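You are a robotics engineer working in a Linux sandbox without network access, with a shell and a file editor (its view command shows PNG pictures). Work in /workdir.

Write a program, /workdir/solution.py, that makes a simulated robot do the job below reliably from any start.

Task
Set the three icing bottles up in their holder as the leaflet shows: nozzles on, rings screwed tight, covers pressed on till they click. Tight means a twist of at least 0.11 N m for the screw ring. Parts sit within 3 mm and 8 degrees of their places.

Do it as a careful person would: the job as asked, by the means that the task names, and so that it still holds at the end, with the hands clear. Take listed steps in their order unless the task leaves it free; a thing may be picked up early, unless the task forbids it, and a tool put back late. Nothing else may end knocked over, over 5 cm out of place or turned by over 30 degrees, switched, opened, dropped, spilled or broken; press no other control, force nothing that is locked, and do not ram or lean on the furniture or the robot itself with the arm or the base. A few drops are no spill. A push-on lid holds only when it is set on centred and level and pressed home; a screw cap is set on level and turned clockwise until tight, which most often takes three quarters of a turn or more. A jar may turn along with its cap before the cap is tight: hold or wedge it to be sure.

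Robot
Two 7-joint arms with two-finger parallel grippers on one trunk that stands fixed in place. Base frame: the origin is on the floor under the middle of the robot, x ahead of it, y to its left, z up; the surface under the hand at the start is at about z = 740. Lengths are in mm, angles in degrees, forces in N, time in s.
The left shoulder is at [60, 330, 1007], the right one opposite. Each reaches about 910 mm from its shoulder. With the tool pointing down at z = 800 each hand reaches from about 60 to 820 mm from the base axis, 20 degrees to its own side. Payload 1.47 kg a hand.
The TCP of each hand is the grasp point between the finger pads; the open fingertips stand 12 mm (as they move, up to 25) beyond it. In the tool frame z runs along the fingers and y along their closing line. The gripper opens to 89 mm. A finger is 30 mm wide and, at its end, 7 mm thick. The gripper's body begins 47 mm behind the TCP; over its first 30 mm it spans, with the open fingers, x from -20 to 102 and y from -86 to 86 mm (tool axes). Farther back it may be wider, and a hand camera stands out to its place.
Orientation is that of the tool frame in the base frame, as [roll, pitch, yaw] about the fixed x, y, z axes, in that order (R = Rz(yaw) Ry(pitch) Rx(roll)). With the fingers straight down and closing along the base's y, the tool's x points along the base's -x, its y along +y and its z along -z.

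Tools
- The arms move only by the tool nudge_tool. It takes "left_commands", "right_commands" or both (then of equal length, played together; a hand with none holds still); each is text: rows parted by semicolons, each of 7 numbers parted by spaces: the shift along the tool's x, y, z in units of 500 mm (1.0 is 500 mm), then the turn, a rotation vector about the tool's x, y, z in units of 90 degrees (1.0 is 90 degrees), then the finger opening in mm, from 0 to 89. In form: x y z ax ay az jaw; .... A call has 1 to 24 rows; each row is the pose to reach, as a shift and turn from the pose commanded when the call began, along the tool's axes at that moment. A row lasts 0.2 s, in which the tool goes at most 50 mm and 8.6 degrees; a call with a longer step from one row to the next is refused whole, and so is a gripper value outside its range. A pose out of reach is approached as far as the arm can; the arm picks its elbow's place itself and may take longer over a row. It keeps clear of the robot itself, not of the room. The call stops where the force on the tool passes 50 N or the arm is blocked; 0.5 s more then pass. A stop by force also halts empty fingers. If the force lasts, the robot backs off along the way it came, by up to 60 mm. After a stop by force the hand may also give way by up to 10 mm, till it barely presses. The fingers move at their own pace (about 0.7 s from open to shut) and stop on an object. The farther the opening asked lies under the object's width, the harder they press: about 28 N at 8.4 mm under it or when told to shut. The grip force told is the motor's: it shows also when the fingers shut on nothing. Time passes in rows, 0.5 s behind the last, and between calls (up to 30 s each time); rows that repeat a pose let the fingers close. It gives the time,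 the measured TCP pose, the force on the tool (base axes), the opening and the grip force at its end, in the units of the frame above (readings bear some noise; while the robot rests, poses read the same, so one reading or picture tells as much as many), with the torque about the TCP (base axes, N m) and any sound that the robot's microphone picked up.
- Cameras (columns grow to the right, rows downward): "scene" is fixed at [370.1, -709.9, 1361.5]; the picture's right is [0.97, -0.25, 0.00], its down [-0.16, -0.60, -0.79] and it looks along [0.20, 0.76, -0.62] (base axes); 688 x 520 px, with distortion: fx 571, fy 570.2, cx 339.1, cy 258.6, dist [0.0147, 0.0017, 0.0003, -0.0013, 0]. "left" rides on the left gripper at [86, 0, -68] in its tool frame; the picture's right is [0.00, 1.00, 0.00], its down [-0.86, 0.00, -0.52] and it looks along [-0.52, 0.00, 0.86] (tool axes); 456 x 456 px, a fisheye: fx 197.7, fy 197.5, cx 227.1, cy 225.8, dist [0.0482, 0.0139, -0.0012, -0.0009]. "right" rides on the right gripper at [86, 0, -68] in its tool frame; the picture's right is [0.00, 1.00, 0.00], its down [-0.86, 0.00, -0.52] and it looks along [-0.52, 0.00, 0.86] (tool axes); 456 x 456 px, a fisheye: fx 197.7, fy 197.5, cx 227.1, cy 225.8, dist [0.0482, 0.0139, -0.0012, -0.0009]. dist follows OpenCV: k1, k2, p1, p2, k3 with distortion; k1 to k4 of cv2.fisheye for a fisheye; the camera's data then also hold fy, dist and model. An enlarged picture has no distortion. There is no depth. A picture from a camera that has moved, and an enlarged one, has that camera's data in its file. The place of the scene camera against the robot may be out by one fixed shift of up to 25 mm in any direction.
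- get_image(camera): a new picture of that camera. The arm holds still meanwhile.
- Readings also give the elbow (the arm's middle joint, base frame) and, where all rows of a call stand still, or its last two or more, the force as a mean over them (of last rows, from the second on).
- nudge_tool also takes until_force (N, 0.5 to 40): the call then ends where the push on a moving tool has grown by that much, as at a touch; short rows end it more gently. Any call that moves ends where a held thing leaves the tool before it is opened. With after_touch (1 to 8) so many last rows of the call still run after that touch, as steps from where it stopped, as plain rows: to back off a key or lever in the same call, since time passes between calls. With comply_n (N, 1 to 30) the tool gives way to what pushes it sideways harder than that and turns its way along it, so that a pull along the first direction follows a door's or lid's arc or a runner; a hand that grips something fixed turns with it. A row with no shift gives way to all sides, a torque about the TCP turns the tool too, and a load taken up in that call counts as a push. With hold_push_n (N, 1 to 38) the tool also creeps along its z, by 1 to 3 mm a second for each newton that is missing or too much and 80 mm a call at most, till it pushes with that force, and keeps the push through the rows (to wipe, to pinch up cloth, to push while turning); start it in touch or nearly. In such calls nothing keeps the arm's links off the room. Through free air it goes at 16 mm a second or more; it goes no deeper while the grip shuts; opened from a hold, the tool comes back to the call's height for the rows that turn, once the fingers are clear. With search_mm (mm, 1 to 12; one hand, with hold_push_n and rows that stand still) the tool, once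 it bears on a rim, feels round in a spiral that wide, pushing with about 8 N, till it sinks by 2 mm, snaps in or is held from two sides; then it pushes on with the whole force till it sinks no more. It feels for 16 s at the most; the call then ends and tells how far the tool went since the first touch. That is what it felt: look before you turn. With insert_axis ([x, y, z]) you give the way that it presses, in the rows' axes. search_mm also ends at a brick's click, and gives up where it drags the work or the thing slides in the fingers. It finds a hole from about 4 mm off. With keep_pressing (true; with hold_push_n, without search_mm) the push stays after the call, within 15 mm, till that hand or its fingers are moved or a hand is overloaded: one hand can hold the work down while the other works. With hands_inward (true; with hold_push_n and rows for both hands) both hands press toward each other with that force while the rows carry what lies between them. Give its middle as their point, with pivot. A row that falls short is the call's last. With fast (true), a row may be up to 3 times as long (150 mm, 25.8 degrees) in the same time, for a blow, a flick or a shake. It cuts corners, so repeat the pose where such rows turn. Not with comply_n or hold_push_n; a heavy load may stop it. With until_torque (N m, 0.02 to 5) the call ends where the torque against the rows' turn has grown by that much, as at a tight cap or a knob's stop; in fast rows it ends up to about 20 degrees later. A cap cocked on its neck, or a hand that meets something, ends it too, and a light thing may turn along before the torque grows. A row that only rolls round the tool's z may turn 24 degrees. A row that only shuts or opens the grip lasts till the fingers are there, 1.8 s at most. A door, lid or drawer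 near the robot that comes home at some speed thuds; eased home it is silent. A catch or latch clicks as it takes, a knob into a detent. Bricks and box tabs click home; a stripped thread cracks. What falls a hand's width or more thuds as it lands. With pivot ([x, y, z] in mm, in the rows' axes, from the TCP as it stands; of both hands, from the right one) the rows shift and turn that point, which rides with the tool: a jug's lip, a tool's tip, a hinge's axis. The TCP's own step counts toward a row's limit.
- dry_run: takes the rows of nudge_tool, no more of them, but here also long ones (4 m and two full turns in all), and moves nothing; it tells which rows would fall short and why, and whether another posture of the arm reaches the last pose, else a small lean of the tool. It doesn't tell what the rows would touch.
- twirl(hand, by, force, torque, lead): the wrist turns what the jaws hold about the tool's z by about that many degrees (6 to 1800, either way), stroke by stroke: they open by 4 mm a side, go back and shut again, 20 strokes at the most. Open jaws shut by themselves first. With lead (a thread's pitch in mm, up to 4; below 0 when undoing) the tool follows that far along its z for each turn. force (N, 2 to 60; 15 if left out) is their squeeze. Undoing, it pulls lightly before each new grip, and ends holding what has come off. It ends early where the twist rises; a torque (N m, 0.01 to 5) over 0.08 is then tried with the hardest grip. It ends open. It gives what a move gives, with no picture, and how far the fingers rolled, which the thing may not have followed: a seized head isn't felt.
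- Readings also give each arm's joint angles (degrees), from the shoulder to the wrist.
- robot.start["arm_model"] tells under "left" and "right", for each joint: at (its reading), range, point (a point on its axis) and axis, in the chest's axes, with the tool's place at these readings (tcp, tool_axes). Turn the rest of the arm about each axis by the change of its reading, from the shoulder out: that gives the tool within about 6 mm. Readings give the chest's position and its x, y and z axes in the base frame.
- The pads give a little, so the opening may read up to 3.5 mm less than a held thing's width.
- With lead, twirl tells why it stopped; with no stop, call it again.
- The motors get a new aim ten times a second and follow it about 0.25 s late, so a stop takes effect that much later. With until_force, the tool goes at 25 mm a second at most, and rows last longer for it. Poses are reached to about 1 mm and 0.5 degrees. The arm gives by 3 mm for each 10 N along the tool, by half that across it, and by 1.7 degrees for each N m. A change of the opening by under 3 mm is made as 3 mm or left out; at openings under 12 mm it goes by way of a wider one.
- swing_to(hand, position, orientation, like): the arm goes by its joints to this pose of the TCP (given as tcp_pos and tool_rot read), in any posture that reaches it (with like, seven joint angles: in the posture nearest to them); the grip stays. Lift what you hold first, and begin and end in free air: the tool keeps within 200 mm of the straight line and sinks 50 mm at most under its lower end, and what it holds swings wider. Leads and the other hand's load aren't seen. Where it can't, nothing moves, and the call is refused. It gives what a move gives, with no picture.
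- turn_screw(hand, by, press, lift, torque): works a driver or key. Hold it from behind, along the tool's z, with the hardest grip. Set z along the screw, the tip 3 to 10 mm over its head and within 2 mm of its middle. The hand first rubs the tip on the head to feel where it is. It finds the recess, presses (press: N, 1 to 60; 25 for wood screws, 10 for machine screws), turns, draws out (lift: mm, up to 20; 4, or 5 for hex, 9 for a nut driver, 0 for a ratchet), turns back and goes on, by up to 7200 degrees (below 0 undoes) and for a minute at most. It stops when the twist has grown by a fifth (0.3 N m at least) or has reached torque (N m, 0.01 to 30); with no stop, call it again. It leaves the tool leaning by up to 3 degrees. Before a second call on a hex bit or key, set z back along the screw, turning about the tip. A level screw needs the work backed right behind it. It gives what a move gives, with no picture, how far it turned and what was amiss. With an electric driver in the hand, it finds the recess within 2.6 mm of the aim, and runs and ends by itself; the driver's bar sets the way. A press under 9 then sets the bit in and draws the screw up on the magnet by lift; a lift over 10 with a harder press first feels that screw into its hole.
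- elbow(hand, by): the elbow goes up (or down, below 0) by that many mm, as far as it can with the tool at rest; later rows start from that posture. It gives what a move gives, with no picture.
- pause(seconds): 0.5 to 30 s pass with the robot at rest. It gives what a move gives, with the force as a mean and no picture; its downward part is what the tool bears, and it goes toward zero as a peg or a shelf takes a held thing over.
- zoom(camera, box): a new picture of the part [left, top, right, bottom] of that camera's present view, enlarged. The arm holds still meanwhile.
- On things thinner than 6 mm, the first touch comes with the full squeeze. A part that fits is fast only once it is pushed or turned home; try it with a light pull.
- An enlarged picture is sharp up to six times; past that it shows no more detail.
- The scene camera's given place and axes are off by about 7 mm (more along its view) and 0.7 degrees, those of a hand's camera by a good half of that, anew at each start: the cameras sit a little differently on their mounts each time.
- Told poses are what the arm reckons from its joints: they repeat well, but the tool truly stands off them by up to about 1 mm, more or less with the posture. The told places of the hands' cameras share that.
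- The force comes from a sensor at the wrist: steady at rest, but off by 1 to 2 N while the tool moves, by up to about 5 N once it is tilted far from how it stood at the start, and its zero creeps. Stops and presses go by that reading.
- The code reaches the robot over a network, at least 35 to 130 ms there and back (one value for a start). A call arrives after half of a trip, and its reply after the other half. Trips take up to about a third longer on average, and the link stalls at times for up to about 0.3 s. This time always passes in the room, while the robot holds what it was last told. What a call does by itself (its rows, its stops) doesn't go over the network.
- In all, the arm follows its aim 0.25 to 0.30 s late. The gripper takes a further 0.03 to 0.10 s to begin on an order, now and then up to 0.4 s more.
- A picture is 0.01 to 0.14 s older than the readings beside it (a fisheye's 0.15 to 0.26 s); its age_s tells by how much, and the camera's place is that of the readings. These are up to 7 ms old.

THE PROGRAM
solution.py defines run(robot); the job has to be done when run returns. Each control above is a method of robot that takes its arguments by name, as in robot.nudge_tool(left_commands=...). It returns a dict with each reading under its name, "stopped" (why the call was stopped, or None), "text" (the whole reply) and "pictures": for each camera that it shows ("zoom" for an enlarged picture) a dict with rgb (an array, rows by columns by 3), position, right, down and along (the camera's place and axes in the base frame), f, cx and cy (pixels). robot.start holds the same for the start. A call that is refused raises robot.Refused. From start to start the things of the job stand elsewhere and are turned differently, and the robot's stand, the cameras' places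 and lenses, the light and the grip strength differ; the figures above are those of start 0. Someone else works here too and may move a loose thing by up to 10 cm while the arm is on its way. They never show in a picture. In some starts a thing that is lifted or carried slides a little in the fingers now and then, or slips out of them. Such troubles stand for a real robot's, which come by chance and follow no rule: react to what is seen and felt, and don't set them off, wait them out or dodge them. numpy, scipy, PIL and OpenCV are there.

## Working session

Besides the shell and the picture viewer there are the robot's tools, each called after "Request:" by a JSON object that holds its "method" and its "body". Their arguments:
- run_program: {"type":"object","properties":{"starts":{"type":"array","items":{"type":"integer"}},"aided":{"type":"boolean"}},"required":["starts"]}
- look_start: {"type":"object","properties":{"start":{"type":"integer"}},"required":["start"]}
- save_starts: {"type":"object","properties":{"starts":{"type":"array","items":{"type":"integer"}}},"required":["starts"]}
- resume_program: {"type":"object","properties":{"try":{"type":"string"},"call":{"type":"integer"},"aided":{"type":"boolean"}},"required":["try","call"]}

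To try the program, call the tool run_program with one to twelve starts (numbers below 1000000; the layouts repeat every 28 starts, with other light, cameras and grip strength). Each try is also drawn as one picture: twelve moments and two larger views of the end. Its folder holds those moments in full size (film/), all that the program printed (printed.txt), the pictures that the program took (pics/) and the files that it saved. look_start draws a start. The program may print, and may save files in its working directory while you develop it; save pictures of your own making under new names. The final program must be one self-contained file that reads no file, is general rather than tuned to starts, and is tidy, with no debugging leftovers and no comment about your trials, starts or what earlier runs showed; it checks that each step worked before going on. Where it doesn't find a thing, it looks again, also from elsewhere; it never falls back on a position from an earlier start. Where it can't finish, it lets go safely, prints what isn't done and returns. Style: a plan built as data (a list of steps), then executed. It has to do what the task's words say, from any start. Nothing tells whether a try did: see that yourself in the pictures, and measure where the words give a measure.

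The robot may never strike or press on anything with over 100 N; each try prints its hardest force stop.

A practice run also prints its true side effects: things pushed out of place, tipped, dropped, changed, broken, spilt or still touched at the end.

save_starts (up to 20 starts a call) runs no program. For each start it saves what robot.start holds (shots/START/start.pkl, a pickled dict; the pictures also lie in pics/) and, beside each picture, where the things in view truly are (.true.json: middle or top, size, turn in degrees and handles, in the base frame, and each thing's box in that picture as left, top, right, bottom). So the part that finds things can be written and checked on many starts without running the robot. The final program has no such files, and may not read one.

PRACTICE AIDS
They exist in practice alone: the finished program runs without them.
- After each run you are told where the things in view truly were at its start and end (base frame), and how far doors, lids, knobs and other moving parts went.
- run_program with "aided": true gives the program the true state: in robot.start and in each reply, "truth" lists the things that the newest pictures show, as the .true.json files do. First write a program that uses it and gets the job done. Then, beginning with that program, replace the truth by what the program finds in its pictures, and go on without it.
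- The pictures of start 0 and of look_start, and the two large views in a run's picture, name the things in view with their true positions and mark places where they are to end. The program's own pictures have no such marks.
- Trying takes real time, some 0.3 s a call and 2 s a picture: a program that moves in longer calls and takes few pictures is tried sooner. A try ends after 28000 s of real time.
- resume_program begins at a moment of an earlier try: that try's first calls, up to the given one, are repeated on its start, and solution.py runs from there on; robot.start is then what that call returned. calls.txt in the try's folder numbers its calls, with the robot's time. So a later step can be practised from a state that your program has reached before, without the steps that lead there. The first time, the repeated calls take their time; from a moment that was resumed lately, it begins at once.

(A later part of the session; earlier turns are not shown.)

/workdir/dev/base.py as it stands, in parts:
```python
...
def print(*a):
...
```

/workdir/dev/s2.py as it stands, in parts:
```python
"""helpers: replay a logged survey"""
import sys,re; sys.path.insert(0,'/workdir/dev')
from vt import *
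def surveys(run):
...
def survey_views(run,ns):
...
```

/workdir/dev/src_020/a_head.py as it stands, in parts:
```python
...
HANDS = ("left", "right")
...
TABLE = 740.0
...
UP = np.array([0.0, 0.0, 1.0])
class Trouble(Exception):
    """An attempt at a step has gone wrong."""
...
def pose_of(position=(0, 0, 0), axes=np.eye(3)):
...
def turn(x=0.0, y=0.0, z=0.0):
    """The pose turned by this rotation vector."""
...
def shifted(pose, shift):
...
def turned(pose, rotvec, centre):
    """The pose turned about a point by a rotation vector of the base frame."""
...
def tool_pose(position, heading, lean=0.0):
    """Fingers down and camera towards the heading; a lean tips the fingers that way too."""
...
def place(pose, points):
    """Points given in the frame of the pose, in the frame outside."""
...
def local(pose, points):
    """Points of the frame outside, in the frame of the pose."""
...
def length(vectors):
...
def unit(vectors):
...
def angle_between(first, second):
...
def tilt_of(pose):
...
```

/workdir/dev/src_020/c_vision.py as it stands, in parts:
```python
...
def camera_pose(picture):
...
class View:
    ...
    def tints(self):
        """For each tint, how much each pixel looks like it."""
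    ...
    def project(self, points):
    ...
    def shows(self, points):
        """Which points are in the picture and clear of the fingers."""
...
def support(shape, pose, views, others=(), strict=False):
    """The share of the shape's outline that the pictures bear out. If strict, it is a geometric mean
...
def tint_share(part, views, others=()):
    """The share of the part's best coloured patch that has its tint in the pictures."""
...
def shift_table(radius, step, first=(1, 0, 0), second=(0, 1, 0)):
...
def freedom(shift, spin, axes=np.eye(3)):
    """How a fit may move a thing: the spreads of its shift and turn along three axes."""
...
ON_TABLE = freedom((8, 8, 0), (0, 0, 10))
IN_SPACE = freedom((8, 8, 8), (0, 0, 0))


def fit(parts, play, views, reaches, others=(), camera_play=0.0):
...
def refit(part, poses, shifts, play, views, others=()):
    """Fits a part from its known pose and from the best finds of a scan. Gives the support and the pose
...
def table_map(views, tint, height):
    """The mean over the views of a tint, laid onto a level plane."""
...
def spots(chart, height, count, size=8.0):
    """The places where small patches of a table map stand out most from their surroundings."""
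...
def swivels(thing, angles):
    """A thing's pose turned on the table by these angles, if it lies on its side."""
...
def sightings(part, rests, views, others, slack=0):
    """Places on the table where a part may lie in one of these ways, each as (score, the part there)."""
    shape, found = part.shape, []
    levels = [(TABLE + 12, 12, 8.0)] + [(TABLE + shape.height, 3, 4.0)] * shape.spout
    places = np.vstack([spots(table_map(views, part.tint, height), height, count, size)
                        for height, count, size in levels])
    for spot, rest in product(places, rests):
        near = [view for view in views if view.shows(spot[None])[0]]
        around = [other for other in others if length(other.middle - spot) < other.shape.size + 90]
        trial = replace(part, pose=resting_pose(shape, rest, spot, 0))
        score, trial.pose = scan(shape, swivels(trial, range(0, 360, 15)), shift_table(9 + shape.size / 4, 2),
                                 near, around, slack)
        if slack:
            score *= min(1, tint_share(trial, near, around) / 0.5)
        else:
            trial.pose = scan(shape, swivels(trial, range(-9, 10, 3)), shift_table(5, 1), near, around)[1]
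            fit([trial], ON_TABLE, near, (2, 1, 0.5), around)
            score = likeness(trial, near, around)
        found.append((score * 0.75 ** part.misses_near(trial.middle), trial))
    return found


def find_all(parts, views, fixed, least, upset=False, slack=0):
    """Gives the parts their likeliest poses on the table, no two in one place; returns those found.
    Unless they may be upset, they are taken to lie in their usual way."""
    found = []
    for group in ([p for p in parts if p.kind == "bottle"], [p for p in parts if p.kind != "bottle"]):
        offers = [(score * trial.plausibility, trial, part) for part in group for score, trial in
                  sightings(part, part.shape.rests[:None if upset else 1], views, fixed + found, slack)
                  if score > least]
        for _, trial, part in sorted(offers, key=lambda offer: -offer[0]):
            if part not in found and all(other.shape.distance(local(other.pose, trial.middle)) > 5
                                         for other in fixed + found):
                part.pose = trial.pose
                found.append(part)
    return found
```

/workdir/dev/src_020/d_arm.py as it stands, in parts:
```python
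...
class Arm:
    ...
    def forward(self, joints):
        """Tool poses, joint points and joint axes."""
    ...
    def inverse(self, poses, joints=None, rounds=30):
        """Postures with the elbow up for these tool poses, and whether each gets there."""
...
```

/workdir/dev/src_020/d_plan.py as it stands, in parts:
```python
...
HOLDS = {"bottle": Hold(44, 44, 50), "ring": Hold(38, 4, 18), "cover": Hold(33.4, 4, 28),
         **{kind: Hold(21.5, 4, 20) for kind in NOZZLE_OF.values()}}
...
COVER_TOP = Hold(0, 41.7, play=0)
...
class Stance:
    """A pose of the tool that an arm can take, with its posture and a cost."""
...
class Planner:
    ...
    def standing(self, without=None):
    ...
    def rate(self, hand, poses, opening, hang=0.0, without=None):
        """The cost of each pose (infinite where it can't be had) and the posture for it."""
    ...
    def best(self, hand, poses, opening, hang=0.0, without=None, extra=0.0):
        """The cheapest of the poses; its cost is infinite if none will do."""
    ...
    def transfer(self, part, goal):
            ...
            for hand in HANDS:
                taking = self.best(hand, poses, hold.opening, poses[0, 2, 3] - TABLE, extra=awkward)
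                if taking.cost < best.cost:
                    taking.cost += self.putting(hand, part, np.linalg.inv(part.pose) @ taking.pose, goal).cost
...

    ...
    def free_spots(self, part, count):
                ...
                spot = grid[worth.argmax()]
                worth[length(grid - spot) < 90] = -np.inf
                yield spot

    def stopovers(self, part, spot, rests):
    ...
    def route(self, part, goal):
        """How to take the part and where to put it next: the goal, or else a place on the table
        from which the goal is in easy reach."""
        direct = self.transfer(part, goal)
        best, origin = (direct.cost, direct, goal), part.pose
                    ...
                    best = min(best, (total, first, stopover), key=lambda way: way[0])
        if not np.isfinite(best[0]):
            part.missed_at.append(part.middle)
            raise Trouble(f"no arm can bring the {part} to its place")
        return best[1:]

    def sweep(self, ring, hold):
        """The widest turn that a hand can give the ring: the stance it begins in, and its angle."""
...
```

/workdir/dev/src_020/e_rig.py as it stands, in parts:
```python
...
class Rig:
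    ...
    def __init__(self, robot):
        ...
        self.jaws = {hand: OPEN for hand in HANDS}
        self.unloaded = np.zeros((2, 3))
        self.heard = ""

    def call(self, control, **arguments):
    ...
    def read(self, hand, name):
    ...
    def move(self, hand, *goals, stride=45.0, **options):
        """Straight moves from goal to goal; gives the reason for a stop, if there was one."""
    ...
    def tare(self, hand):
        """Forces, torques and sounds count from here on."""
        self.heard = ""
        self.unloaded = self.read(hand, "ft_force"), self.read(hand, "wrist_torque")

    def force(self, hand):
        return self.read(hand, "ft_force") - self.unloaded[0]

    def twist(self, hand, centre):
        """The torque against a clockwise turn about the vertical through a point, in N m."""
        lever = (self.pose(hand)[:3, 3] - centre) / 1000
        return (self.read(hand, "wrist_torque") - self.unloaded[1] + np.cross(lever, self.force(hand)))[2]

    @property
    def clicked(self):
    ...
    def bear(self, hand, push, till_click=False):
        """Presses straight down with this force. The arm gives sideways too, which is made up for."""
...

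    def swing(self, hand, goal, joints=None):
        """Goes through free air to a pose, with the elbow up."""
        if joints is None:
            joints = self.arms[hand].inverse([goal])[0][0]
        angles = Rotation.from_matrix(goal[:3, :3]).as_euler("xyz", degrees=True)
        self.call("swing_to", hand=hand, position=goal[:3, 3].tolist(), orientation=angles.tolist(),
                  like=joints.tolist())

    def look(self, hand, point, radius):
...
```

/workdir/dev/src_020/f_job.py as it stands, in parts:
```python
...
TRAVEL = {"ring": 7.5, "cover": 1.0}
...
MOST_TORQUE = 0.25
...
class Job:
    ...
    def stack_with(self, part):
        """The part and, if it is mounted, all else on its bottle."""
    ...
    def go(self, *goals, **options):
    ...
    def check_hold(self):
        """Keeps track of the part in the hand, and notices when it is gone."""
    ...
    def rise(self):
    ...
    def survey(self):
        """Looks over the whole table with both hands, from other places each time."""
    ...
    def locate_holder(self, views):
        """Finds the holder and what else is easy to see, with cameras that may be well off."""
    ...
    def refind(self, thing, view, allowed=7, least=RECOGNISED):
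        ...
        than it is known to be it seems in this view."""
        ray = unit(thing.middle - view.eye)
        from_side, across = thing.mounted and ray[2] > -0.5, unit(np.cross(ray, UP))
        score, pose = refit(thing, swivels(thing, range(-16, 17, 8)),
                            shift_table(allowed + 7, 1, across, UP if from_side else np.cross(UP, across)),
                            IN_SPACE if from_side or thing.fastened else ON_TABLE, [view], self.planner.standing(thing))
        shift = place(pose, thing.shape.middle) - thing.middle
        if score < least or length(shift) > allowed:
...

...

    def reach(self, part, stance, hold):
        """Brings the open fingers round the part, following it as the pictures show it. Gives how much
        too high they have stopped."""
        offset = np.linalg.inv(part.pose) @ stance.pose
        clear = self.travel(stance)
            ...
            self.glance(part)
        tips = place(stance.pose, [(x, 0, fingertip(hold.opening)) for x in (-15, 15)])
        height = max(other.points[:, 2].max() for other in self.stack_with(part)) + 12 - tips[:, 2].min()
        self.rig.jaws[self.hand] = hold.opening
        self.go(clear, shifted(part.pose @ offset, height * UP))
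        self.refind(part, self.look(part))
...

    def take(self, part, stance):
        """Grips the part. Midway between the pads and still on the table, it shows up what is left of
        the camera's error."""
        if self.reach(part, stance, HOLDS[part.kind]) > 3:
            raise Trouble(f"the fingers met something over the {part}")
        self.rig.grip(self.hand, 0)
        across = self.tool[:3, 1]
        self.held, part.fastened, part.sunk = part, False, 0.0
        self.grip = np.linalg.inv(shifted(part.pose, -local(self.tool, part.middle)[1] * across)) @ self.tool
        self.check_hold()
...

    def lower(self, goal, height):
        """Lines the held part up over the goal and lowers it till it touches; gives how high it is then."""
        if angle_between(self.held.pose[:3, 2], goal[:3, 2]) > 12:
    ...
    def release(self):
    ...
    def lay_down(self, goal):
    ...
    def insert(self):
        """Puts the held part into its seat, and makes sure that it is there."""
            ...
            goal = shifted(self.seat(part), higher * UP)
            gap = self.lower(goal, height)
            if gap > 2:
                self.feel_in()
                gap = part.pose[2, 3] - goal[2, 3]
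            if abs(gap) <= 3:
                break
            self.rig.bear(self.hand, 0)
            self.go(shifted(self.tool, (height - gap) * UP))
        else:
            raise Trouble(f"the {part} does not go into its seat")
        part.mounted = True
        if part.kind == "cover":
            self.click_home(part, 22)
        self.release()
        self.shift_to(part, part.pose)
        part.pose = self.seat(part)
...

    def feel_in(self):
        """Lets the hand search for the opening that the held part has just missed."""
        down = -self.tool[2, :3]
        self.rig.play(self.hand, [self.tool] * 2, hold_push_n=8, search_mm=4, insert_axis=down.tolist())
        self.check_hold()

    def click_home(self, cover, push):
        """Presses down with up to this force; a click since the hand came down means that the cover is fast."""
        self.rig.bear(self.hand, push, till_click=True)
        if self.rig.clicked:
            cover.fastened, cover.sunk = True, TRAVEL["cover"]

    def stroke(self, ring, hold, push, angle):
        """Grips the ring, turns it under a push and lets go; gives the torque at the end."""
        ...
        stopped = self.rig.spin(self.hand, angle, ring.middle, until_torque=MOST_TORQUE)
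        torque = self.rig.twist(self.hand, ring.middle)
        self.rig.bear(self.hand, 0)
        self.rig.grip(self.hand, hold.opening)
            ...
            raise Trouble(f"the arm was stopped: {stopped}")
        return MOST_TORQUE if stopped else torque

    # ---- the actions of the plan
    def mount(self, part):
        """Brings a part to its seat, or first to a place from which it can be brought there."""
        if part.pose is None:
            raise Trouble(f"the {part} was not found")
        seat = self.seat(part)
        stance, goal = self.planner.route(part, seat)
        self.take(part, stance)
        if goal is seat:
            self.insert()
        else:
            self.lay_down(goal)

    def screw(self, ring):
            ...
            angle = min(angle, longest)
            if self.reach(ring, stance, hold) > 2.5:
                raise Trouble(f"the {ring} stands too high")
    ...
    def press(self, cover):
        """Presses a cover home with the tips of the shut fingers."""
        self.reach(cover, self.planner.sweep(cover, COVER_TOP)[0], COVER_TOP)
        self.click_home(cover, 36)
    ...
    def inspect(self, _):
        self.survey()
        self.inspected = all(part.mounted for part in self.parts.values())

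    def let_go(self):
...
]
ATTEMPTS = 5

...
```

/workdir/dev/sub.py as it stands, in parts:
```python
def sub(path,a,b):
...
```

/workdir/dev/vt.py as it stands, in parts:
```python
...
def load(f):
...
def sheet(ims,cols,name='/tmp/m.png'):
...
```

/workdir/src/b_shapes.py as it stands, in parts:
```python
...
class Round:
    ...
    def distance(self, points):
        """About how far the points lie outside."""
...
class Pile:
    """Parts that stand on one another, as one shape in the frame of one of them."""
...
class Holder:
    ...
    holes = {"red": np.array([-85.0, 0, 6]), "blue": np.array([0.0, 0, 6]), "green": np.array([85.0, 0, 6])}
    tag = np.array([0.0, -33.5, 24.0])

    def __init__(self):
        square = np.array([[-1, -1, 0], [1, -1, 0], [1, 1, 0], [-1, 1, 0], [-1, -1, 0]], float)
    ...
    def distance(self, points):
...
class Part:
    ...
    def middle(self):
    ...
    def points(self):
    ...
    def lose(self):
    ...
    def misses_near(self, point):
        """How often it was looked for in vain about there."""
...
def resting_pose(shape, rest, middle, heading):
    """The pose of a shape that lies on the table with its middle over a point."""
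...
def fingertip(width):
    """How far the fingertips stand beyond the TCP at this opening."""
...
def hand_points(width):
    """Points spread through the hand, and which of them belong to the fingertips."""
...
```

```bash
cd /workdir; python3 - <<'E'
import sys; sys.path.insert(0,'dev')
from sub import sub
# --- torque
sub('e_rig.py','''        self.unloaded = np.zeros((2, 3))
''','''        self.unloaded = np.zeros(3)
''')
sub('e_rig.py','''        """Forces, torques and sounds count from here on."""
        self.heard = ""
        self.unloaded = self.read(hand, "ft_force"), self.read(hand, "wrist_torque")

    def force(self, hand):
        return self.read(hand, "ft_force") - self.unloaded[0]
''','''        """Forces and sounds count from here on."""
        self.heard, self.unloaded = "", self.read(hand, "ft_force")

    def force(self, hand):
        return self.read(hand, "ft_force") - self.unloaded
''')
sub('e_rig.py','''        """The torque against a clockwise turn about the vertical through a point, in N m."""
        lever = (self.pose(hand)[:3, 3] - centre) / 1000
        return (self.read(hand, "wrist_torque") - self.unloaded[1] + np.cross(lever, self.force(hand)))[2]
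''','''        """The torque against a clockwise turn about the vertical through a point, in N m. Its zero
        depends on how the tool stands."""
        lever = (self.pose(hand)[:3, 3] - centre) / 1000
        return (self.read(hand, "wrist_torque") + np.cross(lever, self.read(hand, "ft_force")))[2]
''')
sub('f_job.py','''        torque = self.rig.twist(self.hand, ring.middle)
        self.rig.bear''','''        loaded = self.rig.twist(self.hand, ring.middle)
        self.rig.bear''')
sub('f_job.py','''        return MOST_TORQUE if stopped else torque
''','''        return MOST_TORQUE if stopped else loaded - self.rig.twist(self.hand, ring.middle)
''')
# --- swing
sub('e_rig.py','''    def swing(self, hand, goal, joints=None):
        """Goes through free air to a pose, with the elbow up."""
        if joints is None:
            joints = self.arms[hand].inverse([goal])[0][0]
        angles = Rotation.from_matrix(goal[:3, :3]).as_euler("xyz", degrees=True)
        self.call("swing_to", hand=hand, position=goal[:3, 3].tolist(), orientation=angles.tolist(),
                  like=joints.tolist())
''','''    def swing(self, hand, goal, joints=None, halvings=2):
        """Goes through free air to a pose, with the elbow up. Where the robot finds no way, it goes in
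        shorter legs, and at last straight."""
        arm = self.arms[hand]
        joints = arm.inverse([goal])[0][0] if joints is None else joints
        angles = Rotation.from_matrix(goal[:3, :3]).as_euler("xyz", degrees=True)
        with suppress(Trouble):
            self.call("swing_to", hand=hand, position=goal[:3, 3].tolist(), orientation=angles.tolist(),
                      like=joints.tolist())
            return
        if halvings:
            midway = (self.read(hand, "joint angles") + joints)[None] / 2
            via = pose_of((self.pose(hand) + goal)[:3, 3] / 2, arm.forward(midway)[0][0, :3, :3])
            self.swing(hand, via, arm.inverse([via], midway)[0][0], halvings - 1)
            self.swing(hand, goal, joints, halvings - 1)
        elif stopped := self.move(hand, goal):
            raise Trouble(f"the arm was stopped: {stopped}")
''')
# --- stack fit
sub('f_job.py','''        ray = unit(thing.middle - view.eye)
        from_side, across = thing.mounted and ray[2] > -0.5, unit(np.cross(ray, UP))
        score, pose = refit(thing, swivels(thing, range(-16, 17, 8)),
                            shift_table(allowed + 7, 1, across, UP if from_side else np.cross(UP, across)),
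                            IN_SPACE if from_side or thing.fastened else ON_TABLE, [view], self.planner.standing(thing))
''','''        stack, ray = self.stack_with(thing), unit(thing.middle - view.eye)
        from_side, across = thing.mounted and ray[2] > -0.5, unit(np.cross(ray, UP))
        poses, play = swivels(thing, range(-16, 17, 8)), ON_TABLE
        if from_side or thing.fastened:
            poses, play = [shifted(thing.pose, depth * ray) for depth in np.arange(-4.5, 5, 1.5)], IN_SPACE
        score, pose = refit(replace(thing, shape=Pile(stack, thing)) if thing.mounted else thing, poses,
                            shift_table(allowed + 7, 1, across, UP if from_side else np.cross(UP, across)), play,
                            [view], [other for other in self.planner.standing() if other not in stack])
''')
E
grep -n "resting_pose\|def sightings\|sightings(" src/*.py
```

```text
src/b_shapes.py:207:def resting_pose(shape, rest, middle, heading):
src/c_vision.py:308:def sightings(part, rests, views, others, slack=0):
src/c_vision.py:317:        trial = replace(part, pose=resting_pose(shape, rest, spot, 0))
src/c_vision.py:336:                  sightings(part, part.shape.rests[:None if upset else 1], views, fixed + found, slack)
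src/d_plan.py:227:                yield resting_pose(part.shape, rest, spot, heading)
```

```bash
cd /workdir; python3 - <<'E'
import sys; sys.path.insert(0,'dev')
from sub import sub
# --- places with a floor
sub('b_shapes.py','''def resting_pose(shape, rest, middle, heading):
    """The pose of a shape that lies on the table with its middle over a point."""
    pose = turn(z=heading) @ turn(y=rest[0])
    return shifted(pose, (*(middle[:2] - place(pose, shape.middle)[:2]), TABLE + rest[1]))
''','''def resting_pose(shape, rest, spot, heading):
    """The pose of a shape that lies on a level surface with its middle over a spot of it."""
    pose = turn(z=heading) @ turn(y=rest[0])
    return shifted(pose, spot - (*place(pose, shape.middle)[:2], -rest[1]))
''')
sub('b_shapes.py','''    tag = np.array([0.0, -33.5, 24.0])
''','''    tag = np.array([0.0, -33.5, 24.0])
    top_spots = np.array([(x, y, 30.0) for x, y in product(np.linspace(-112, 112, 9), (-28, 0, 28))])
''')
sub('c_vision.py','''IN_SPACE = freedom((8, 8, 8), (0, 0, 0))
''','''IN_SPACE = freedom((8, 8, 8), (0, 0, 0))
ANY_WAY = freedom((8, 8, 8), (15, 15, 15))
''')
sub('c_vision.py','''def sightings(part, rests, views, others, slack=0):
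    """Places on the table where a part may lie in one of these ways, each as (score, the part there)."""
    shape, found = part.shape, []
    levels = [(TABLE + 12, 12, 8.0)] + [(TABLE + shape.height, 3, 4.0)] * shape.spout
    places = np.vstack([spots(table_map(views, part.tint, height), height, count, size)
                        for height, count, size in levels])
    for spot, rest in product(places, rests):
''','''def tinted_spots(part, views):
    """Spots of the table over which the pictures show the part's tint."""
    levels = [(TABLE + 12, 12, 8.0)] + [(TABLE + part.shape.height, 3, 4.0)] * part.shape.spout
    return np.vstack([spots(table_map(views, part.tint, height), TABLE, count, size) for height, count, size in levels])


def sightings(part, rests, places, views, others, slack=0):
    """How a part may lie about these places in one of these ways, each as (score, the part there)."""
    shape, found = part.shape, []
    for spot, rest in product(places, rests):
''')
sub('c_vision.py','''        near = [view for view in views if view.shows(spot[None])[0]]
''','''        near = [view for view in views if view.shows([spot + 12 * UP])[0]]
''')
sub('c_vision.py','''def find_all(parts, views, fixed, least, upset=False, slack=0):
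    """Gives the parts their likeliest poses on the table, no two in one place; returns those found.
    Unless they may be upset, they are taken to lie in their usual way."""
''','''def find_all(parts, views, fixed, least, upset=False, slack=0, places=tinted_spots):
    """Gives the parts their likeliest poses about the places, no two in one place; returns those found.
    Unless they may be upset, they are taken to lie in their usual way."""
''')
sub('c_vision.py','''                  sightings(part, part.shape.rests[:None if upset else 1], views, fixed + found, slack)
                  if score > least]
''','''                  sightings(part, part.shape.rests[:None if upset else 1], places(part, views), views, fixed + found,
                            slack) if score > least]
''')
sub('d_plan.py','''                worth[length(grid - spot) < 90] = -np.inf
                yield spot
''','''                worth[length(grid - spot) < 90] = -np.inf
                yield spot - 10 * UP
''')
sub('d_plan.py','''                taking = self.best(hand, poses, hold.opening, poses[0, 2, 3] - TABLE, extra=awkward)
''','''                taking = self.best(hand, poses, hold.opening, poses[0, 2, 3] - part.points[:, 2].min(), extra=awkward)
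''')
sub('d_plan.py','''        from which the goal is in easy reach."""
''','''        from which the goal is in easy reach. None if there is no such way."""
''')
sub('d_plan.py','''        if not np.isfinite(best[0]):
            part.missed_at.append(part.middle)
            raise Trouble(f"no arm can bring the {part} to its place")
        return best[1:]
''','''        return best[1:] if np.isfinite(best[0]) else None

    def outlets(self, part):
        """The headings in which a part can slide to where it has room, each with its steps till there."""
        for heading in range(0, 360, 10):
            steps = np.outer(range(0, 301, 20), turn(z=heading)[:3, 0])
            room = np.min([thing.shape.distance(local(thing.pose, part.points + steps[:, None])).min(1)
                           for thing in self.standing(part)], 0)
            ends = (part.middle + steps)[:, :2]
            good = ((np.minimum.accumulate(room) > min(room[0], 4) - 2) & (room > 35) & (length(steps) > 30)
                    & (ends > self.bounds[0] + 30).all(1) & (ends < self.bounds[1] - 30).all(1))
            if good.any():
                yield heading, steps[:good.argmax() + 1]

    def pushing(self, part):
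        """How the shut fingers can push a part into the open: the stance behind it, and the shift."""
        hull, ways = part.points, []
        for (heading, steps), side, lean, offset in product(self.outlets(part), (-90, 0, 90), range(-12, 49, 12),
                                                            (-8, 0, 8)):
            lane = pose_of((*part.middle[:2], hull[:, 2].min() + 4)) @ turn(z=heading)
            body, tool = local(lane, hull), tool_pose((0, 0, 0), side, lean)
            tip = place(tool, fingertip(0) * UP)
            fingers = place(tool, hand_points(0)[0])
            bottom = fingers[:, 2].min()
            front = fingers[fingers[:, 2] < bottom + body[:, 2].max() + 10, 0].max()
            start = lane @ shifted(tool, (body[:, 0].min() - front - 5, offset - tip[1], -bottom))
            ways.append((len(steps) + abs(offset) / 2 + abs(lean) / 12 + 4 * (side == 0), start, steps))
        offers = []
        for hand in HANDS if ways else ():
            costs, joints = self.rate(hand, np.array([start for _, start, _ in ways]), 0)
            offers += [(Stance(hand, start, posture, cost + extra), steps)
                       for cost, posture, (extra, start, steps) in zip(costs, joints, ways) if np.isfinite(cost)]
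        for stance, steps in sorted(offers, key=lambda offer: offer[0].cost):
            poses = np.array([shifted(stance.pose, step) for step in steps])
            if np.isfinite(self.rate(stance.hand, poses, 0, without=part)[0]).all():
                return stance, steps[-1] + 5 * unit(steps[-1])
        part.missed_at.append(part.middle)
        raise Trouble(f"no arm can bring the {part} to its place")
''')
# --- job
sub('f_job.py','''    def reach(self, part, stance, hold):
        """Brings the open fingers round the part, following it as the pictures show it. Gives how much
        too high they have stopped."""
''','''    def reach(self, part, stance, opening):
        """Brings the fingers down to the part, following it as the pictures show it. Gives how much too
        high they have stopped."""
''')
sub('f_job.py',"fingertip(hold.opening)) for x in (-15, 15)])","fingertip(opening)) for x in (-15, 15)])")
sub('f_job.py','''        self.rig.jaws[self.hand] = hold.opening
        self.go(clear''','''        self.rig.jaws[self.hand] = opening
        self.go(clear''')
sub('f_job.py','''        if self.reach(part, stance, HOLDS[part.kind]) > 3:
            raise''','''        if self.reach(part, stance, HOLDS[part.kind].opening) > 3:
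            part.missed_at.append(part.middle)
            raise''')
sub('f_job.py',"self.reach(ring, stance, hold) > 2.5","self.reach(ring, stance, hold.opening) > 2.5")
sub('f_job.py',"self.planner.sweep(cover, COVER_TOP)[0], COVER_TOP)","self.planner.sweep(cover, COVER_TOP)[0], 0)")
sub('f_job.py','''        self.held, part.fastened, part.sunk = part, False, 0.0
''','''        self.held, self.inspected, part.fastened, part.sunk = part, False, False, 0.0
''')
sub('f_job.py','''        self.survey()
        self.inspected = all(part.mounted for part in self.parts.values())
''','''        self.survey()
        self.inspected = True
''')
sub('f_job.py','''        """Brings a part to its seat, or first to a place from which it can be brought there."""
        if part.pose is None:
            raise Trouble(f"the {part} was not found")
        seat = self.seat(part)
        stance, goal = self.planner.route(part, seat)
        self.take(part, stance)
        if goal is seat:
            self.insert()
        else:
            self.lay_down(goal)
''','''        """Brings a part to its seat, or first to a place from which it can be brought there."""
        if part.pose is None:
            raise Trouble(f"the {part} was not found")
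        seat = self.seat(part)
        route = part.misses_near(part.middle) != 2 and self.planner.route(part, seat)
        if not route:
            return self.shove(part)
        stance, goal = route
        self.take(part, stance)
        return self.insert() if goal is seat else self.lay_down(goal)
''')
sub('f_job.py','''    def lower(self, goal, height):
''','''    def shove(self, part):
        """Pushes a part that can't be gripped where it lies to where it has room."""
        stance, shift = self.planner.pushing(part)
        if self.reach(part, stance, 0) > 3:
            part.missed_at.append(part.middle)
            raise Trouble(f"the fingers met something beside the {part}")
        start = self.tool
        self.go(shifted(start, shift), stride=4.8, until_force=8)
        part.pose = shifted(part.pose, (self.tool - start)[:3, 3])
        self.go(shifted(self.tool, -5 * unit(shift)))
        self.rise()
        part.lose()
        self.surveyed = False

    def lower(self, goal, height):
''')
sub('f_job.py','''            gap = self.lower(goal, height)
            if gap > 2:
                self.feel_in()
                gap = part.pose[2, 3] - goal[2, 3]
            if abs(gap) <= 3:
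                break
            self.rig.bear(self.hand, 0)
            self.go(shifted(self.tool, (height - gap) * UP))
        else:
            raise Trouble(f"the {part} does not go into its seat")
        part.mounted = True
        if part.kind == "cover":
            self.click_home(part, 22)
        self.release()
''','''            if self.settle(goal, self.lower(goal, height)):
                break
            self.rig.bear(self.hand, 0)
            self.go(shifted(self.tool, (goal[2, 3] + height - part.pose[2, 3]) * UP))
        else:
            raise Trouble(f"the {part} does not go into its seat")
        part.mounted = True
        self.release()
''')
sub('f_job.py','''    def feel_in(self):
        """Lets the hand search for the opening that the held part has just missed."""
        down = -self.tool[2, :3]
        self.rig.play(self.hand, [self.tool] * 2, hold_push_n=8, search_mm=4, insert_axis=down.tolist())
        self.check_hold()
''','''    def settle(self, goal, gap):
        """Works the held part, which has touched this high over the goal, into it; gives whether it is in.
        A cover that had to feel for its way counts only once it has clicked."""
        part, missed = self.held, gap > 2
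        if missed:
            down = -self.tool[2, :3]
            self.rig.play(self.hand, [self.tool] * 2, hold_push_n=8, search_mm=4, insert_axis=down.tolist())
            self.check_hold()
        if abs(part.pose[2, 3] - goal[2, 3]) > 3 and not self.rig.clicked:
            return False
        if part.kind == "cover":
            self.surveyed = self.click_home(part, 22)
            return part.fastened or not missed
        return True
''')
sub('f_job.py','''        """Presses down with up to this force; a click since the hand came down means that the cover is fast."""
        self.rig.bear(self.hand, push, till_click=True)
        if self.rig.clicked:
            cover.fastened, cover.sunk = True, TRAVEL["cover"]
''','''        """Presses down with up to this force; a click since the hand came down means that the cover is fast."""
        self.rig.bear(self.hand, push, till_click=True)
        if self.rig.clicked:
            cover.fastened, cover.sunk = True, TRAVEL["cover"]
        return cover.fastened
''')
sub('f_job.py','ATTEMPTS = 5','ATTEMPTS = 8')
E
grep -h "HEARD" runs/0[12]*/log.txt | sed 's/.*HEARD//' | sort | uniq -c
cat > /tmp/t.py <<'E'
import sys; sys.path.insert(0,'/workdir/dev')
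from s2 import *
def askew(job,part,views):
    seat=job.seat(part); others=job.planner.standing(part)
    s0,p0=refit(replace(part,pose=seat),[seat],shift_table(5,1),freedom((1,1,0),(0,0,0)),views,others)
    leaning=[turned(shifted(seat,4*UP),tilt*turn(z=h)[:3,0],seat[:3,3]) for tilt in (10,22) for h in range(0,360,45)]
    s1,p1=refit(replace(part,pose=p0),leaning,shift_table(8,1),ANY_WAY,views,others)
    return f"{part}: {s0:.2f}->{s1:.2f} tilt {tilt_of(p1):.0f} off {np.round(p1[:3,3]-seat[:3,3],1)}"
for run,ks in (('020_start27',(1,2,3,4,7)),('020_start26',(1,2,3)),('020_start41',(1,)),('020_start30',(1,))):
    S_=surveys(run)
    for k in ks:
        job,V,truth=survey_views(run,S_[k]); job.locate_holder(V); t=time.time()
        print(run,k,[askew(job,job.stack_with(st[0])[-1],V) for st in job.stacks.values() if st[0].mounted],round(time.time()-t),flush=True)
E
python3 /tmp/t.py
```

```text
     90  snap
      2  thud
      1  thud, thud, thud
020_start27 1 ['red ring: 0.57->0.57 tilt 0 off [ 0.2 -0.  -0.2]', 'blue ring: 0.62->0.62 tilt 0 off [-0.  0. -0.]', 'green ring: 0.60->0.60 tilt 0 off [-0.1  0.  -0. ]'] 2
020_start27 2 ['red cover: 0.35->0.51 tilt 12 off [-1.  -7.2  3. ]', 'blue ring: 0.62->0.62 tilt 0 off [-0.  -0.  -0.1]', 'green ring: 0.60->0.60 tilt 0 off [-0.1 -0.   0. ]'] 2
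020_start27 3 ['red cover: 0.29->0.51 tilt 14 off [ 0.2 -2.3  2.1]', 'blue ring: 0.62->0.62 tilt 1 off [-0.1  0.2 -0.1]', 'green ring: 0.59->0.59 tilt 1 off [-0.1  0.1 -0.1]'] 2
020_start27 4 ['red cover: 0.31->0.50 tilt 13 off [-0.3 -2.4  3.4]', 'blue ring: 0.61->0.62 tilt 0 off [ 0.1 -0.1 -0.2]', 'green ring: 0.59->0.60 tilt 0 off [-0.   0.1 -0.3]'] 2
020_start27 7 ['red cover: 0.35->0.58 tilt 13 off [-1.3 -6.4  1.9]', 'blue cover: 0.58->0.58 tilt 1 off [ 0.1  0.4 -0.2]', 'green cover: 0.53->0.54 tilt 1 off [-0.4  0.2 -0.2]'] 2
020_start26 1 ['round nozzle: 0.51->0.51 tilt 0 off [-0.   0.1 -0.3]', 'star nozzle: 0.54->0.54 tilt 1 off [ 0.1  0.2 -0.1]', 'grass nozzle: 0.57->0.57 tilt 0 off [-0.   0.1 -0.1]'] 1
020_start26 2 ['red ring: 0.58->0.58 tilt 1 off [0.1 0.  0.4]', 'blue ring: 0.35->0.55 tilt 1 off [-1.   0.5  7.2]', 'grass nozzle: 0.60->0.60 tilt 0 off [ 0.1  0.  -0. ]'] 2
020_start26 3 ['red ring: 0.62->0.62 tilt 1 off [0.1 0.2 0.1]', 'blue ring: 0.36->0.54 tilt 2 off [-0.5 -0.8  5.9]', 'grass nozzle: 0.61->0.61 tilt 1 off [-0.   0.2 -0.1]'] 2
020_start41 1 ['round nozzle: 0.47->0.47 tilt 2 off [-0.2  0.3 -0.3]', 'star nozzle: 0.51->0.52 tilt 1 off [-0.1  0.  -0.2]', 'grass nozzle: 0.60->0.61 tilt 0 off [ 0.  -0.   0.3]'] 1
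020_start30 1 ['round nozzle: 0.42->0.42 tilt 2 off [-0.1 -0.2  0.3]', 'star nozzle: 0.52->0.51 tilt 2 off [-0.1 -0.3 -0. ]', 'green bottle: 0.54->0.56 tilt 0 off [ 1.1 -0.1 -0.8]'] 3
```

```bash
cd /workdir; cat > /tmp/t.py <<'E'
import sys; sys.path.insert(0,'/workdir/dev')
from s2 import *
def askew(job,part,views):
    seat=job.seat(part); others=job.planner.standing(part)
    leaning=[seat]+[turned(shifted(seat,4*UP),tilt*turn(z=h)[:3,0],seat[:3,3]) for tilt in (10,22) for h in range(0,360,45)]
    s1,p1=refit(replace(part,pose=seat),leaning,shift_table(8,1),ANY_WAY,views,others)
    q=replace(part,pose=p1)
    return (part.kind,s1,support(q.shape,p1,views,others,strict=True),tint_share(q,views,others),tilt_of(p1),length(p1[:3,3]-seat[:3,3]))
runs=sorted(r.split('/')[-1] for r in glob.glob('/workdir/runs/0[12][089]_start*') if r.split('/')[-1]>'018')[int(sys.argv[1])::2]
out=[]
for run in runs:
    for k,ns in enumerate(surveys(run)[:4]):
        job,V,truth=survey_views(run,ns)
        if k==0 and int(run.split('t')[-1])%4>1: continue
        try: job.locate_holder(V)
        except Trouble: continue
        for st in job.stacks.values():
            m=[p for p in st if p.mounted]; nx=[p for p in st if not p.mounted]
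            if m: out.append((run,k,1,*askew(job,m[-1],V)))
            if nx and not (nx[0].kind=='cover' and not m[-1].fastened): out.append((run,k,0,*askew(job,nx[0],V)))
pickle.dump(out,open(f'/tmp/ask{sys.argv[1]}.pkl','wb'))
E
export OMP_NUM_THREADS=1 OPENBLAS_NUM_THREADS=1; (timeout 570 python3 /tmp/t.py 0 > /tmp/pa.txt 2>&1 &) ; timeout 570 python3 /tmp/t.py 1; sleep 5; cat /tmp/pa.txt; ls /tmp/ask*
```

```text
Traceback (most recent call last):
  File "/tmp/t.py", line 15, in <module>
    try: job.locate_holder(V)
         ~~~~~~~~~~~~~~~~~^^^
  File "sol", line 1370, in locate_holder
  File "sol", line 672, in find_all
  File "sol", line 651, in sightings
  File "sol", line 407, in shows
  File "sol", line 403, in sample
AttributeError: 'list' object has no attribute 'shape'Traceback (most recent call last):
  File "/tmp/t.py", line 15, in <module>
    try: job.locate_holder(V)
         ~~~~~~~~~~~~~~~~~^^^
  File "sol", line 1370, in locate_holder
  File "sol", line 672, in find_all
  File "sol", line 651, in sightings
  File "sol", line 407, in shows
  File "sol", line 403, in sample
AttributeError: 'list' object has no attribute 'shape'
ls: cannot access '/tmp/ask*': No such file or directory
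```

```bash
cd /workdir; sed -i 's/view.shows(\[spot + 12 \* UP\])\[0\]/view.shows(spot[None] + 12 * UP)[0]/' src/c_vision.py
export OMP_NUM_THREADS=1 OPENBLAS_NUM_THREADS=1; (timeout 570 python3 /tmp/t.py 0 > /tmp/pa.txt 2>&1 &) ; timeout 570 python3 /tmp/t.py 1; sleep 5; cat /tmp/pa.txt; ls /tmp/ask*
```

```text
/tmp/ask0.pkl
/tmp/ask1.pkl
```

```bash
cd /workdir; python3 - <<'E'
import pickle,numpy as np
o=pickle.load(open('/tmp/ask0.pkl','rb'))+pickle.load(open('/tmp/ask1.pkl','rb'))
for kind in ('bottle','round','star','grass','ring','cover'):
  for pos in (1,0):
    a=np.array([x[4:] for x in o if x[3]==kind and x[2]==pos])
    if not len(a): continue
    lk=a[:,1]*np.minimum(1,a[:,2]/.5)
    f=lambda v:f"{v.min():.2f}/{np.median(v):.2f}/{v.max():.2f}"
    print(kind,pos,len(a),'plain',f(a[:,0]),'strict',f(a[:,1]),'tint',f(a[:,2]),'like',f(lk),'tilt',f(a[:,3]),'off',f(a[:,4]))
print([(x[0],x[1],x[3],*np.round(x[4:],2).tolist()) for x in o if x[2]==1 and (x[5]*min(1,x[6]/.5)<.36 or x[7]>4)])
print([(x[0],x[1],x[3],*np.round(x[4:],2).tolist()) for x in o if x[2]==0 and x[5]*min(1,x[6]/.5)>.22])
E
```

```text
bottle 1 21 plain 0.51/0.58/0.60 strict 0.52/0.58/0.60 tint 0.58/0.97/0.98 like 0.52/0.58/0.60 tilt 0.07/0.40/1.00 off 0.27/0.79/1.68
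bottle 0 67 plain 0.09/0.12/0.29 strict 0.06/0.11/0.25 tint 0.00/0.00/0.33 like 0.00/0.00/0.06 tilt 0.05/1.21/23.21 off 0.21/1.54/8.30
round 1 9 plain 0.41/0.48/0.52 strict 0.41/0.48/0.57 tint 0.76/0.96/0.97 like 0.41/0.48/0.57 tilt 0.26/0.80/2.23 off 0.09/0.37/0.99
round 0 9 plain 0.25/0.33/0.36 strict 0.12/0.21/0.33 tint 0.14/0.22/0.30 like 0.06/0.09/0.10 tilt 0.30/2.64/4.81 off 0.10/0.38/1.08
star 1 10 plain 0.46/0.52/0.54 strict 0.44/0.53/0.59 tint 0.98/0.99/0.99 like 0.44/0.53/0.59 tilt 0.49/1.02/2.05 off 0.10/0.30/0.54
star 0 6 plain 0.25/0.31/0.37 strict 0.12/0.26/0.33 tint 0.00/0.01/0.06 like 0.00/0.01/0.03 tilt 0.76/4.03/10.37 off 0.49/0.94/2.49
grass 1 14 plain 0.57/0.61/0.70 strict 0.51/0.59/0.69 tint 0.20/0.86/0.99 like 0.27/0.59/0.63 tilt 0.04/0.30/1.10 off 0.05/0.32/0.86
grass 0 6 plain 0.26/0.29/0.32 strict 0.16/0.23/0.30 tint 0.00/0.00/0.00 like 0.00/0.00/0.00 tilt 2.50/17.07/20.80 off 1.84/2.46/5.08
ring 1 40 plain 0.50/0.58/0.63 strict 0.43/0.56/0.62 tint 0.73/0.99/0.99 like 0.43/0.56/0.62 tilt 0.03/0.47/4.97 off 0.02/0.28/7.30
ring 0 33 plain 0.16/0.24/0.47 strict 0.12/0.19/0.47 tint 0.00/0.00/0.03 like 0.00/0.00/0.01 tilt 0.67/17.57/25.65 off 0.88/4.89/11.28
cover 1 79 plain 0.42/0.54/0.64 strict 0.39/0.51/0.62 tint 0.66/0.99/1.00 like 0.39/0.51/0.62 tilt 0.07/0.54/14.23 off 0.07/0.51/7.84
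cover 0 35 plain 0.15/0.26/0.46 strict 0.10/0.22/0.44 tint 0.24/0.57/0.85 like 0.06/0.22/0.44 tilt 0.62/10.45/23.10 off 2.16/4.40/10.12
[('020_start27', 2, 'cover', 0.51, 0.49, 0.99, 12.42, 7.84), ('020_start27', 3, 'cover', 0.51, 0.49, 0.99, 14.23, 3.14), ('020_start31', 1, 'grass', 0.7, 0.69, 0.2, 0.25, 0.51), ('018_start9', 1, 'ring', 0.6, 0.56, 0.99, 4.97, 2.13)]
[('018_start6', 2, 'cover', 0.39, 0.37, 0.68, 1.36, 8.87), ('019_start14', 1, 'cover', 0.26, 0.23, 0.8, 22.84, 3.85), ('019_start22', 1, 'cover', 0.26, 0.25, 0.44, 21.83, 5.31), ('020_start27', 1, 'cover', 0.33, 0.28, 0.62, 22.01, 4.59), ('019_start13', 1, 'cover', 0.39, 0.34, 0.55, 18.61, 5.29), ('019_start13', 1, 'cover', 0.39, 0.36, 0.72, 0.98, 5.96), ('019_start13', 2, 'cover', 0.36, 0.3, 0.41, 7.2, 6.78), ('019_start13', 2, 'cover', 0.39, 0.34, 0.77, 1.45, 5.49), ('019_start13', 3, 'cover', 0.35, 0.29, 0.57, 19.95, 4.4), ('019_start13', 3, 'cover', 0.4, 0.38, 0.75, 0.62, 3.64), ('020_start28', 1, 'cover', 0.29, 0.26, 0.68, 21.63, 5.86), ('020_start28', 1, 'cover', 0.39, 0.33, 0.85, 0.75, 4.73), ('020_start28', 2, 'cover', 0.28, 0.26, 0.77, 20.15, 10.12), ('020_start28', 2, 'cover', 0.38, 0.35, 0.82, 1.72, 7.97), ('020_start28', 3, 'cover', 0.31, 0.25, 0.64, 20.08, 4.63), ('020_start28', 3, 'cover', 0.46, 0.44, 0.62, 1.94, 5.27), ('020_start54', 2, 'cover', 0.29, 0.26, 0.66, 20.26, 3.74)]
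```

```bash
cd /workdir; cat > /tmp/t.py <<'E'
import sys; sys.path.insert(0,'/workdir/dev')
from s2 import *
run='020_start31'; job,V,truth=survey_views(run,surveys(run)[1]); job.locate_holder(V); p=job.parts['grass','green']; ims=[]; ims2=[]
for v in V:
    if v.shows(p.middle[None])[0]:
        c=v.project(p.middle); M=np.array([[4,0,100-4*c[0]],[0,4,100-4*c[1]]])
        ims.append(cv2.warpAffine(v.rgb,M,(200,200))); ims2.append(cv2.warpAffine(np.dstack([(v.tints['black']*255).astype(np.uint8)]*3),M,(200,200)))
        rgb=v.rgb.astype(float); pale = rgb[(rgb.min(2) > 0.65 * rgb.max(2)) & (rgb.min(2) > 50)]
        print(np.median(pale,0),v.rgb[int(c[1]),int(c[0])],round(tint_share(p,[v],job.planner.standing(p)),2))
sheet(ims[:7]+ims2[:7],min(7,len(ims)))
E
python3 /tmp/t.py
```

```text
[181. 172. 162.] [180 157 140] 0.01
[204. 194. 184.] [225 193 171] 0.0
[158. 151. 146.] [168 127 102] 0.47
```

View /tmp/m.png

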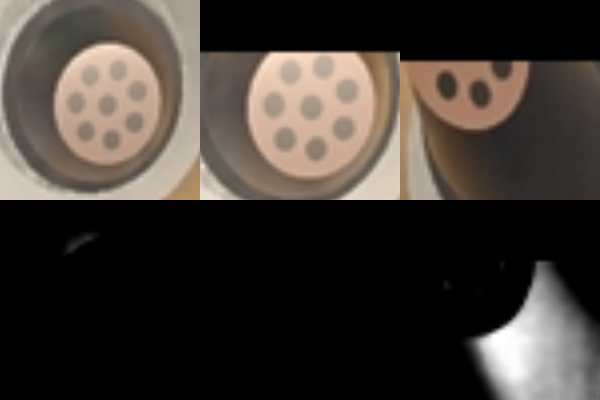

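```bash
cd /workdir; cat > /tmp/t.py <<'E'
import sys; sys.path.insert(0,'/workdir/dev')
from vt import *
import os
rows=[]
for f in sorted(glob.glob('/workdir/runs/020_start27/view*.pkl')):
    d=pickle.load(open(f,'rb')); pic=d['pic']; rgb=cv2.imdecode(pic['rgb'],1); T=camera_pose(pic); ax=d['pose'][:3,:3]@np.array([-.52,0,.86])
    cs=[place(pose_of(axes=T[:3,:3]),[(u-pic['cx'])/pic['f'],(v-pic['cy'])/pic['f'],1]) for u in (0,455) for v in (0,455)]
    a=[angle_between(c,ax) for c in cs]; k=int(np.argmax(a)); u,v=[(0,0),(0,450),(450,0),(450,450)][k]
    rows.append((round(a[k]),int(rgb[v:v+6,u:u+6].mean()),os.path.basename(f)))
print(sorted(rows)[::-1][:60:4])
E
python3 /tmp/t.py
```

```text
[(72, 190, 'view0602.pkl'), (62, 206, 'view0399.pkl'), (62, 159, 'view0387.pkl'), (62, 78, 'view0501.pkl'), (61, 214, 'view0576.pkl'), (61, 56, 'view0439.pkl'), (60, 190, 'view0542.pkl'), (60, 148, 'view0625.pkl'), (59, 194, 'view0623.pkl'), (59, 171, 'view0464.pkl'), (59, 47, 'view0010.pkl'), (58, 151, 'view0504.pkl'), (58, 56, 'view0546.pkl'), (57, 173, 'view0505.pkl'), (57, 154, 'view0498.pkl')]
```

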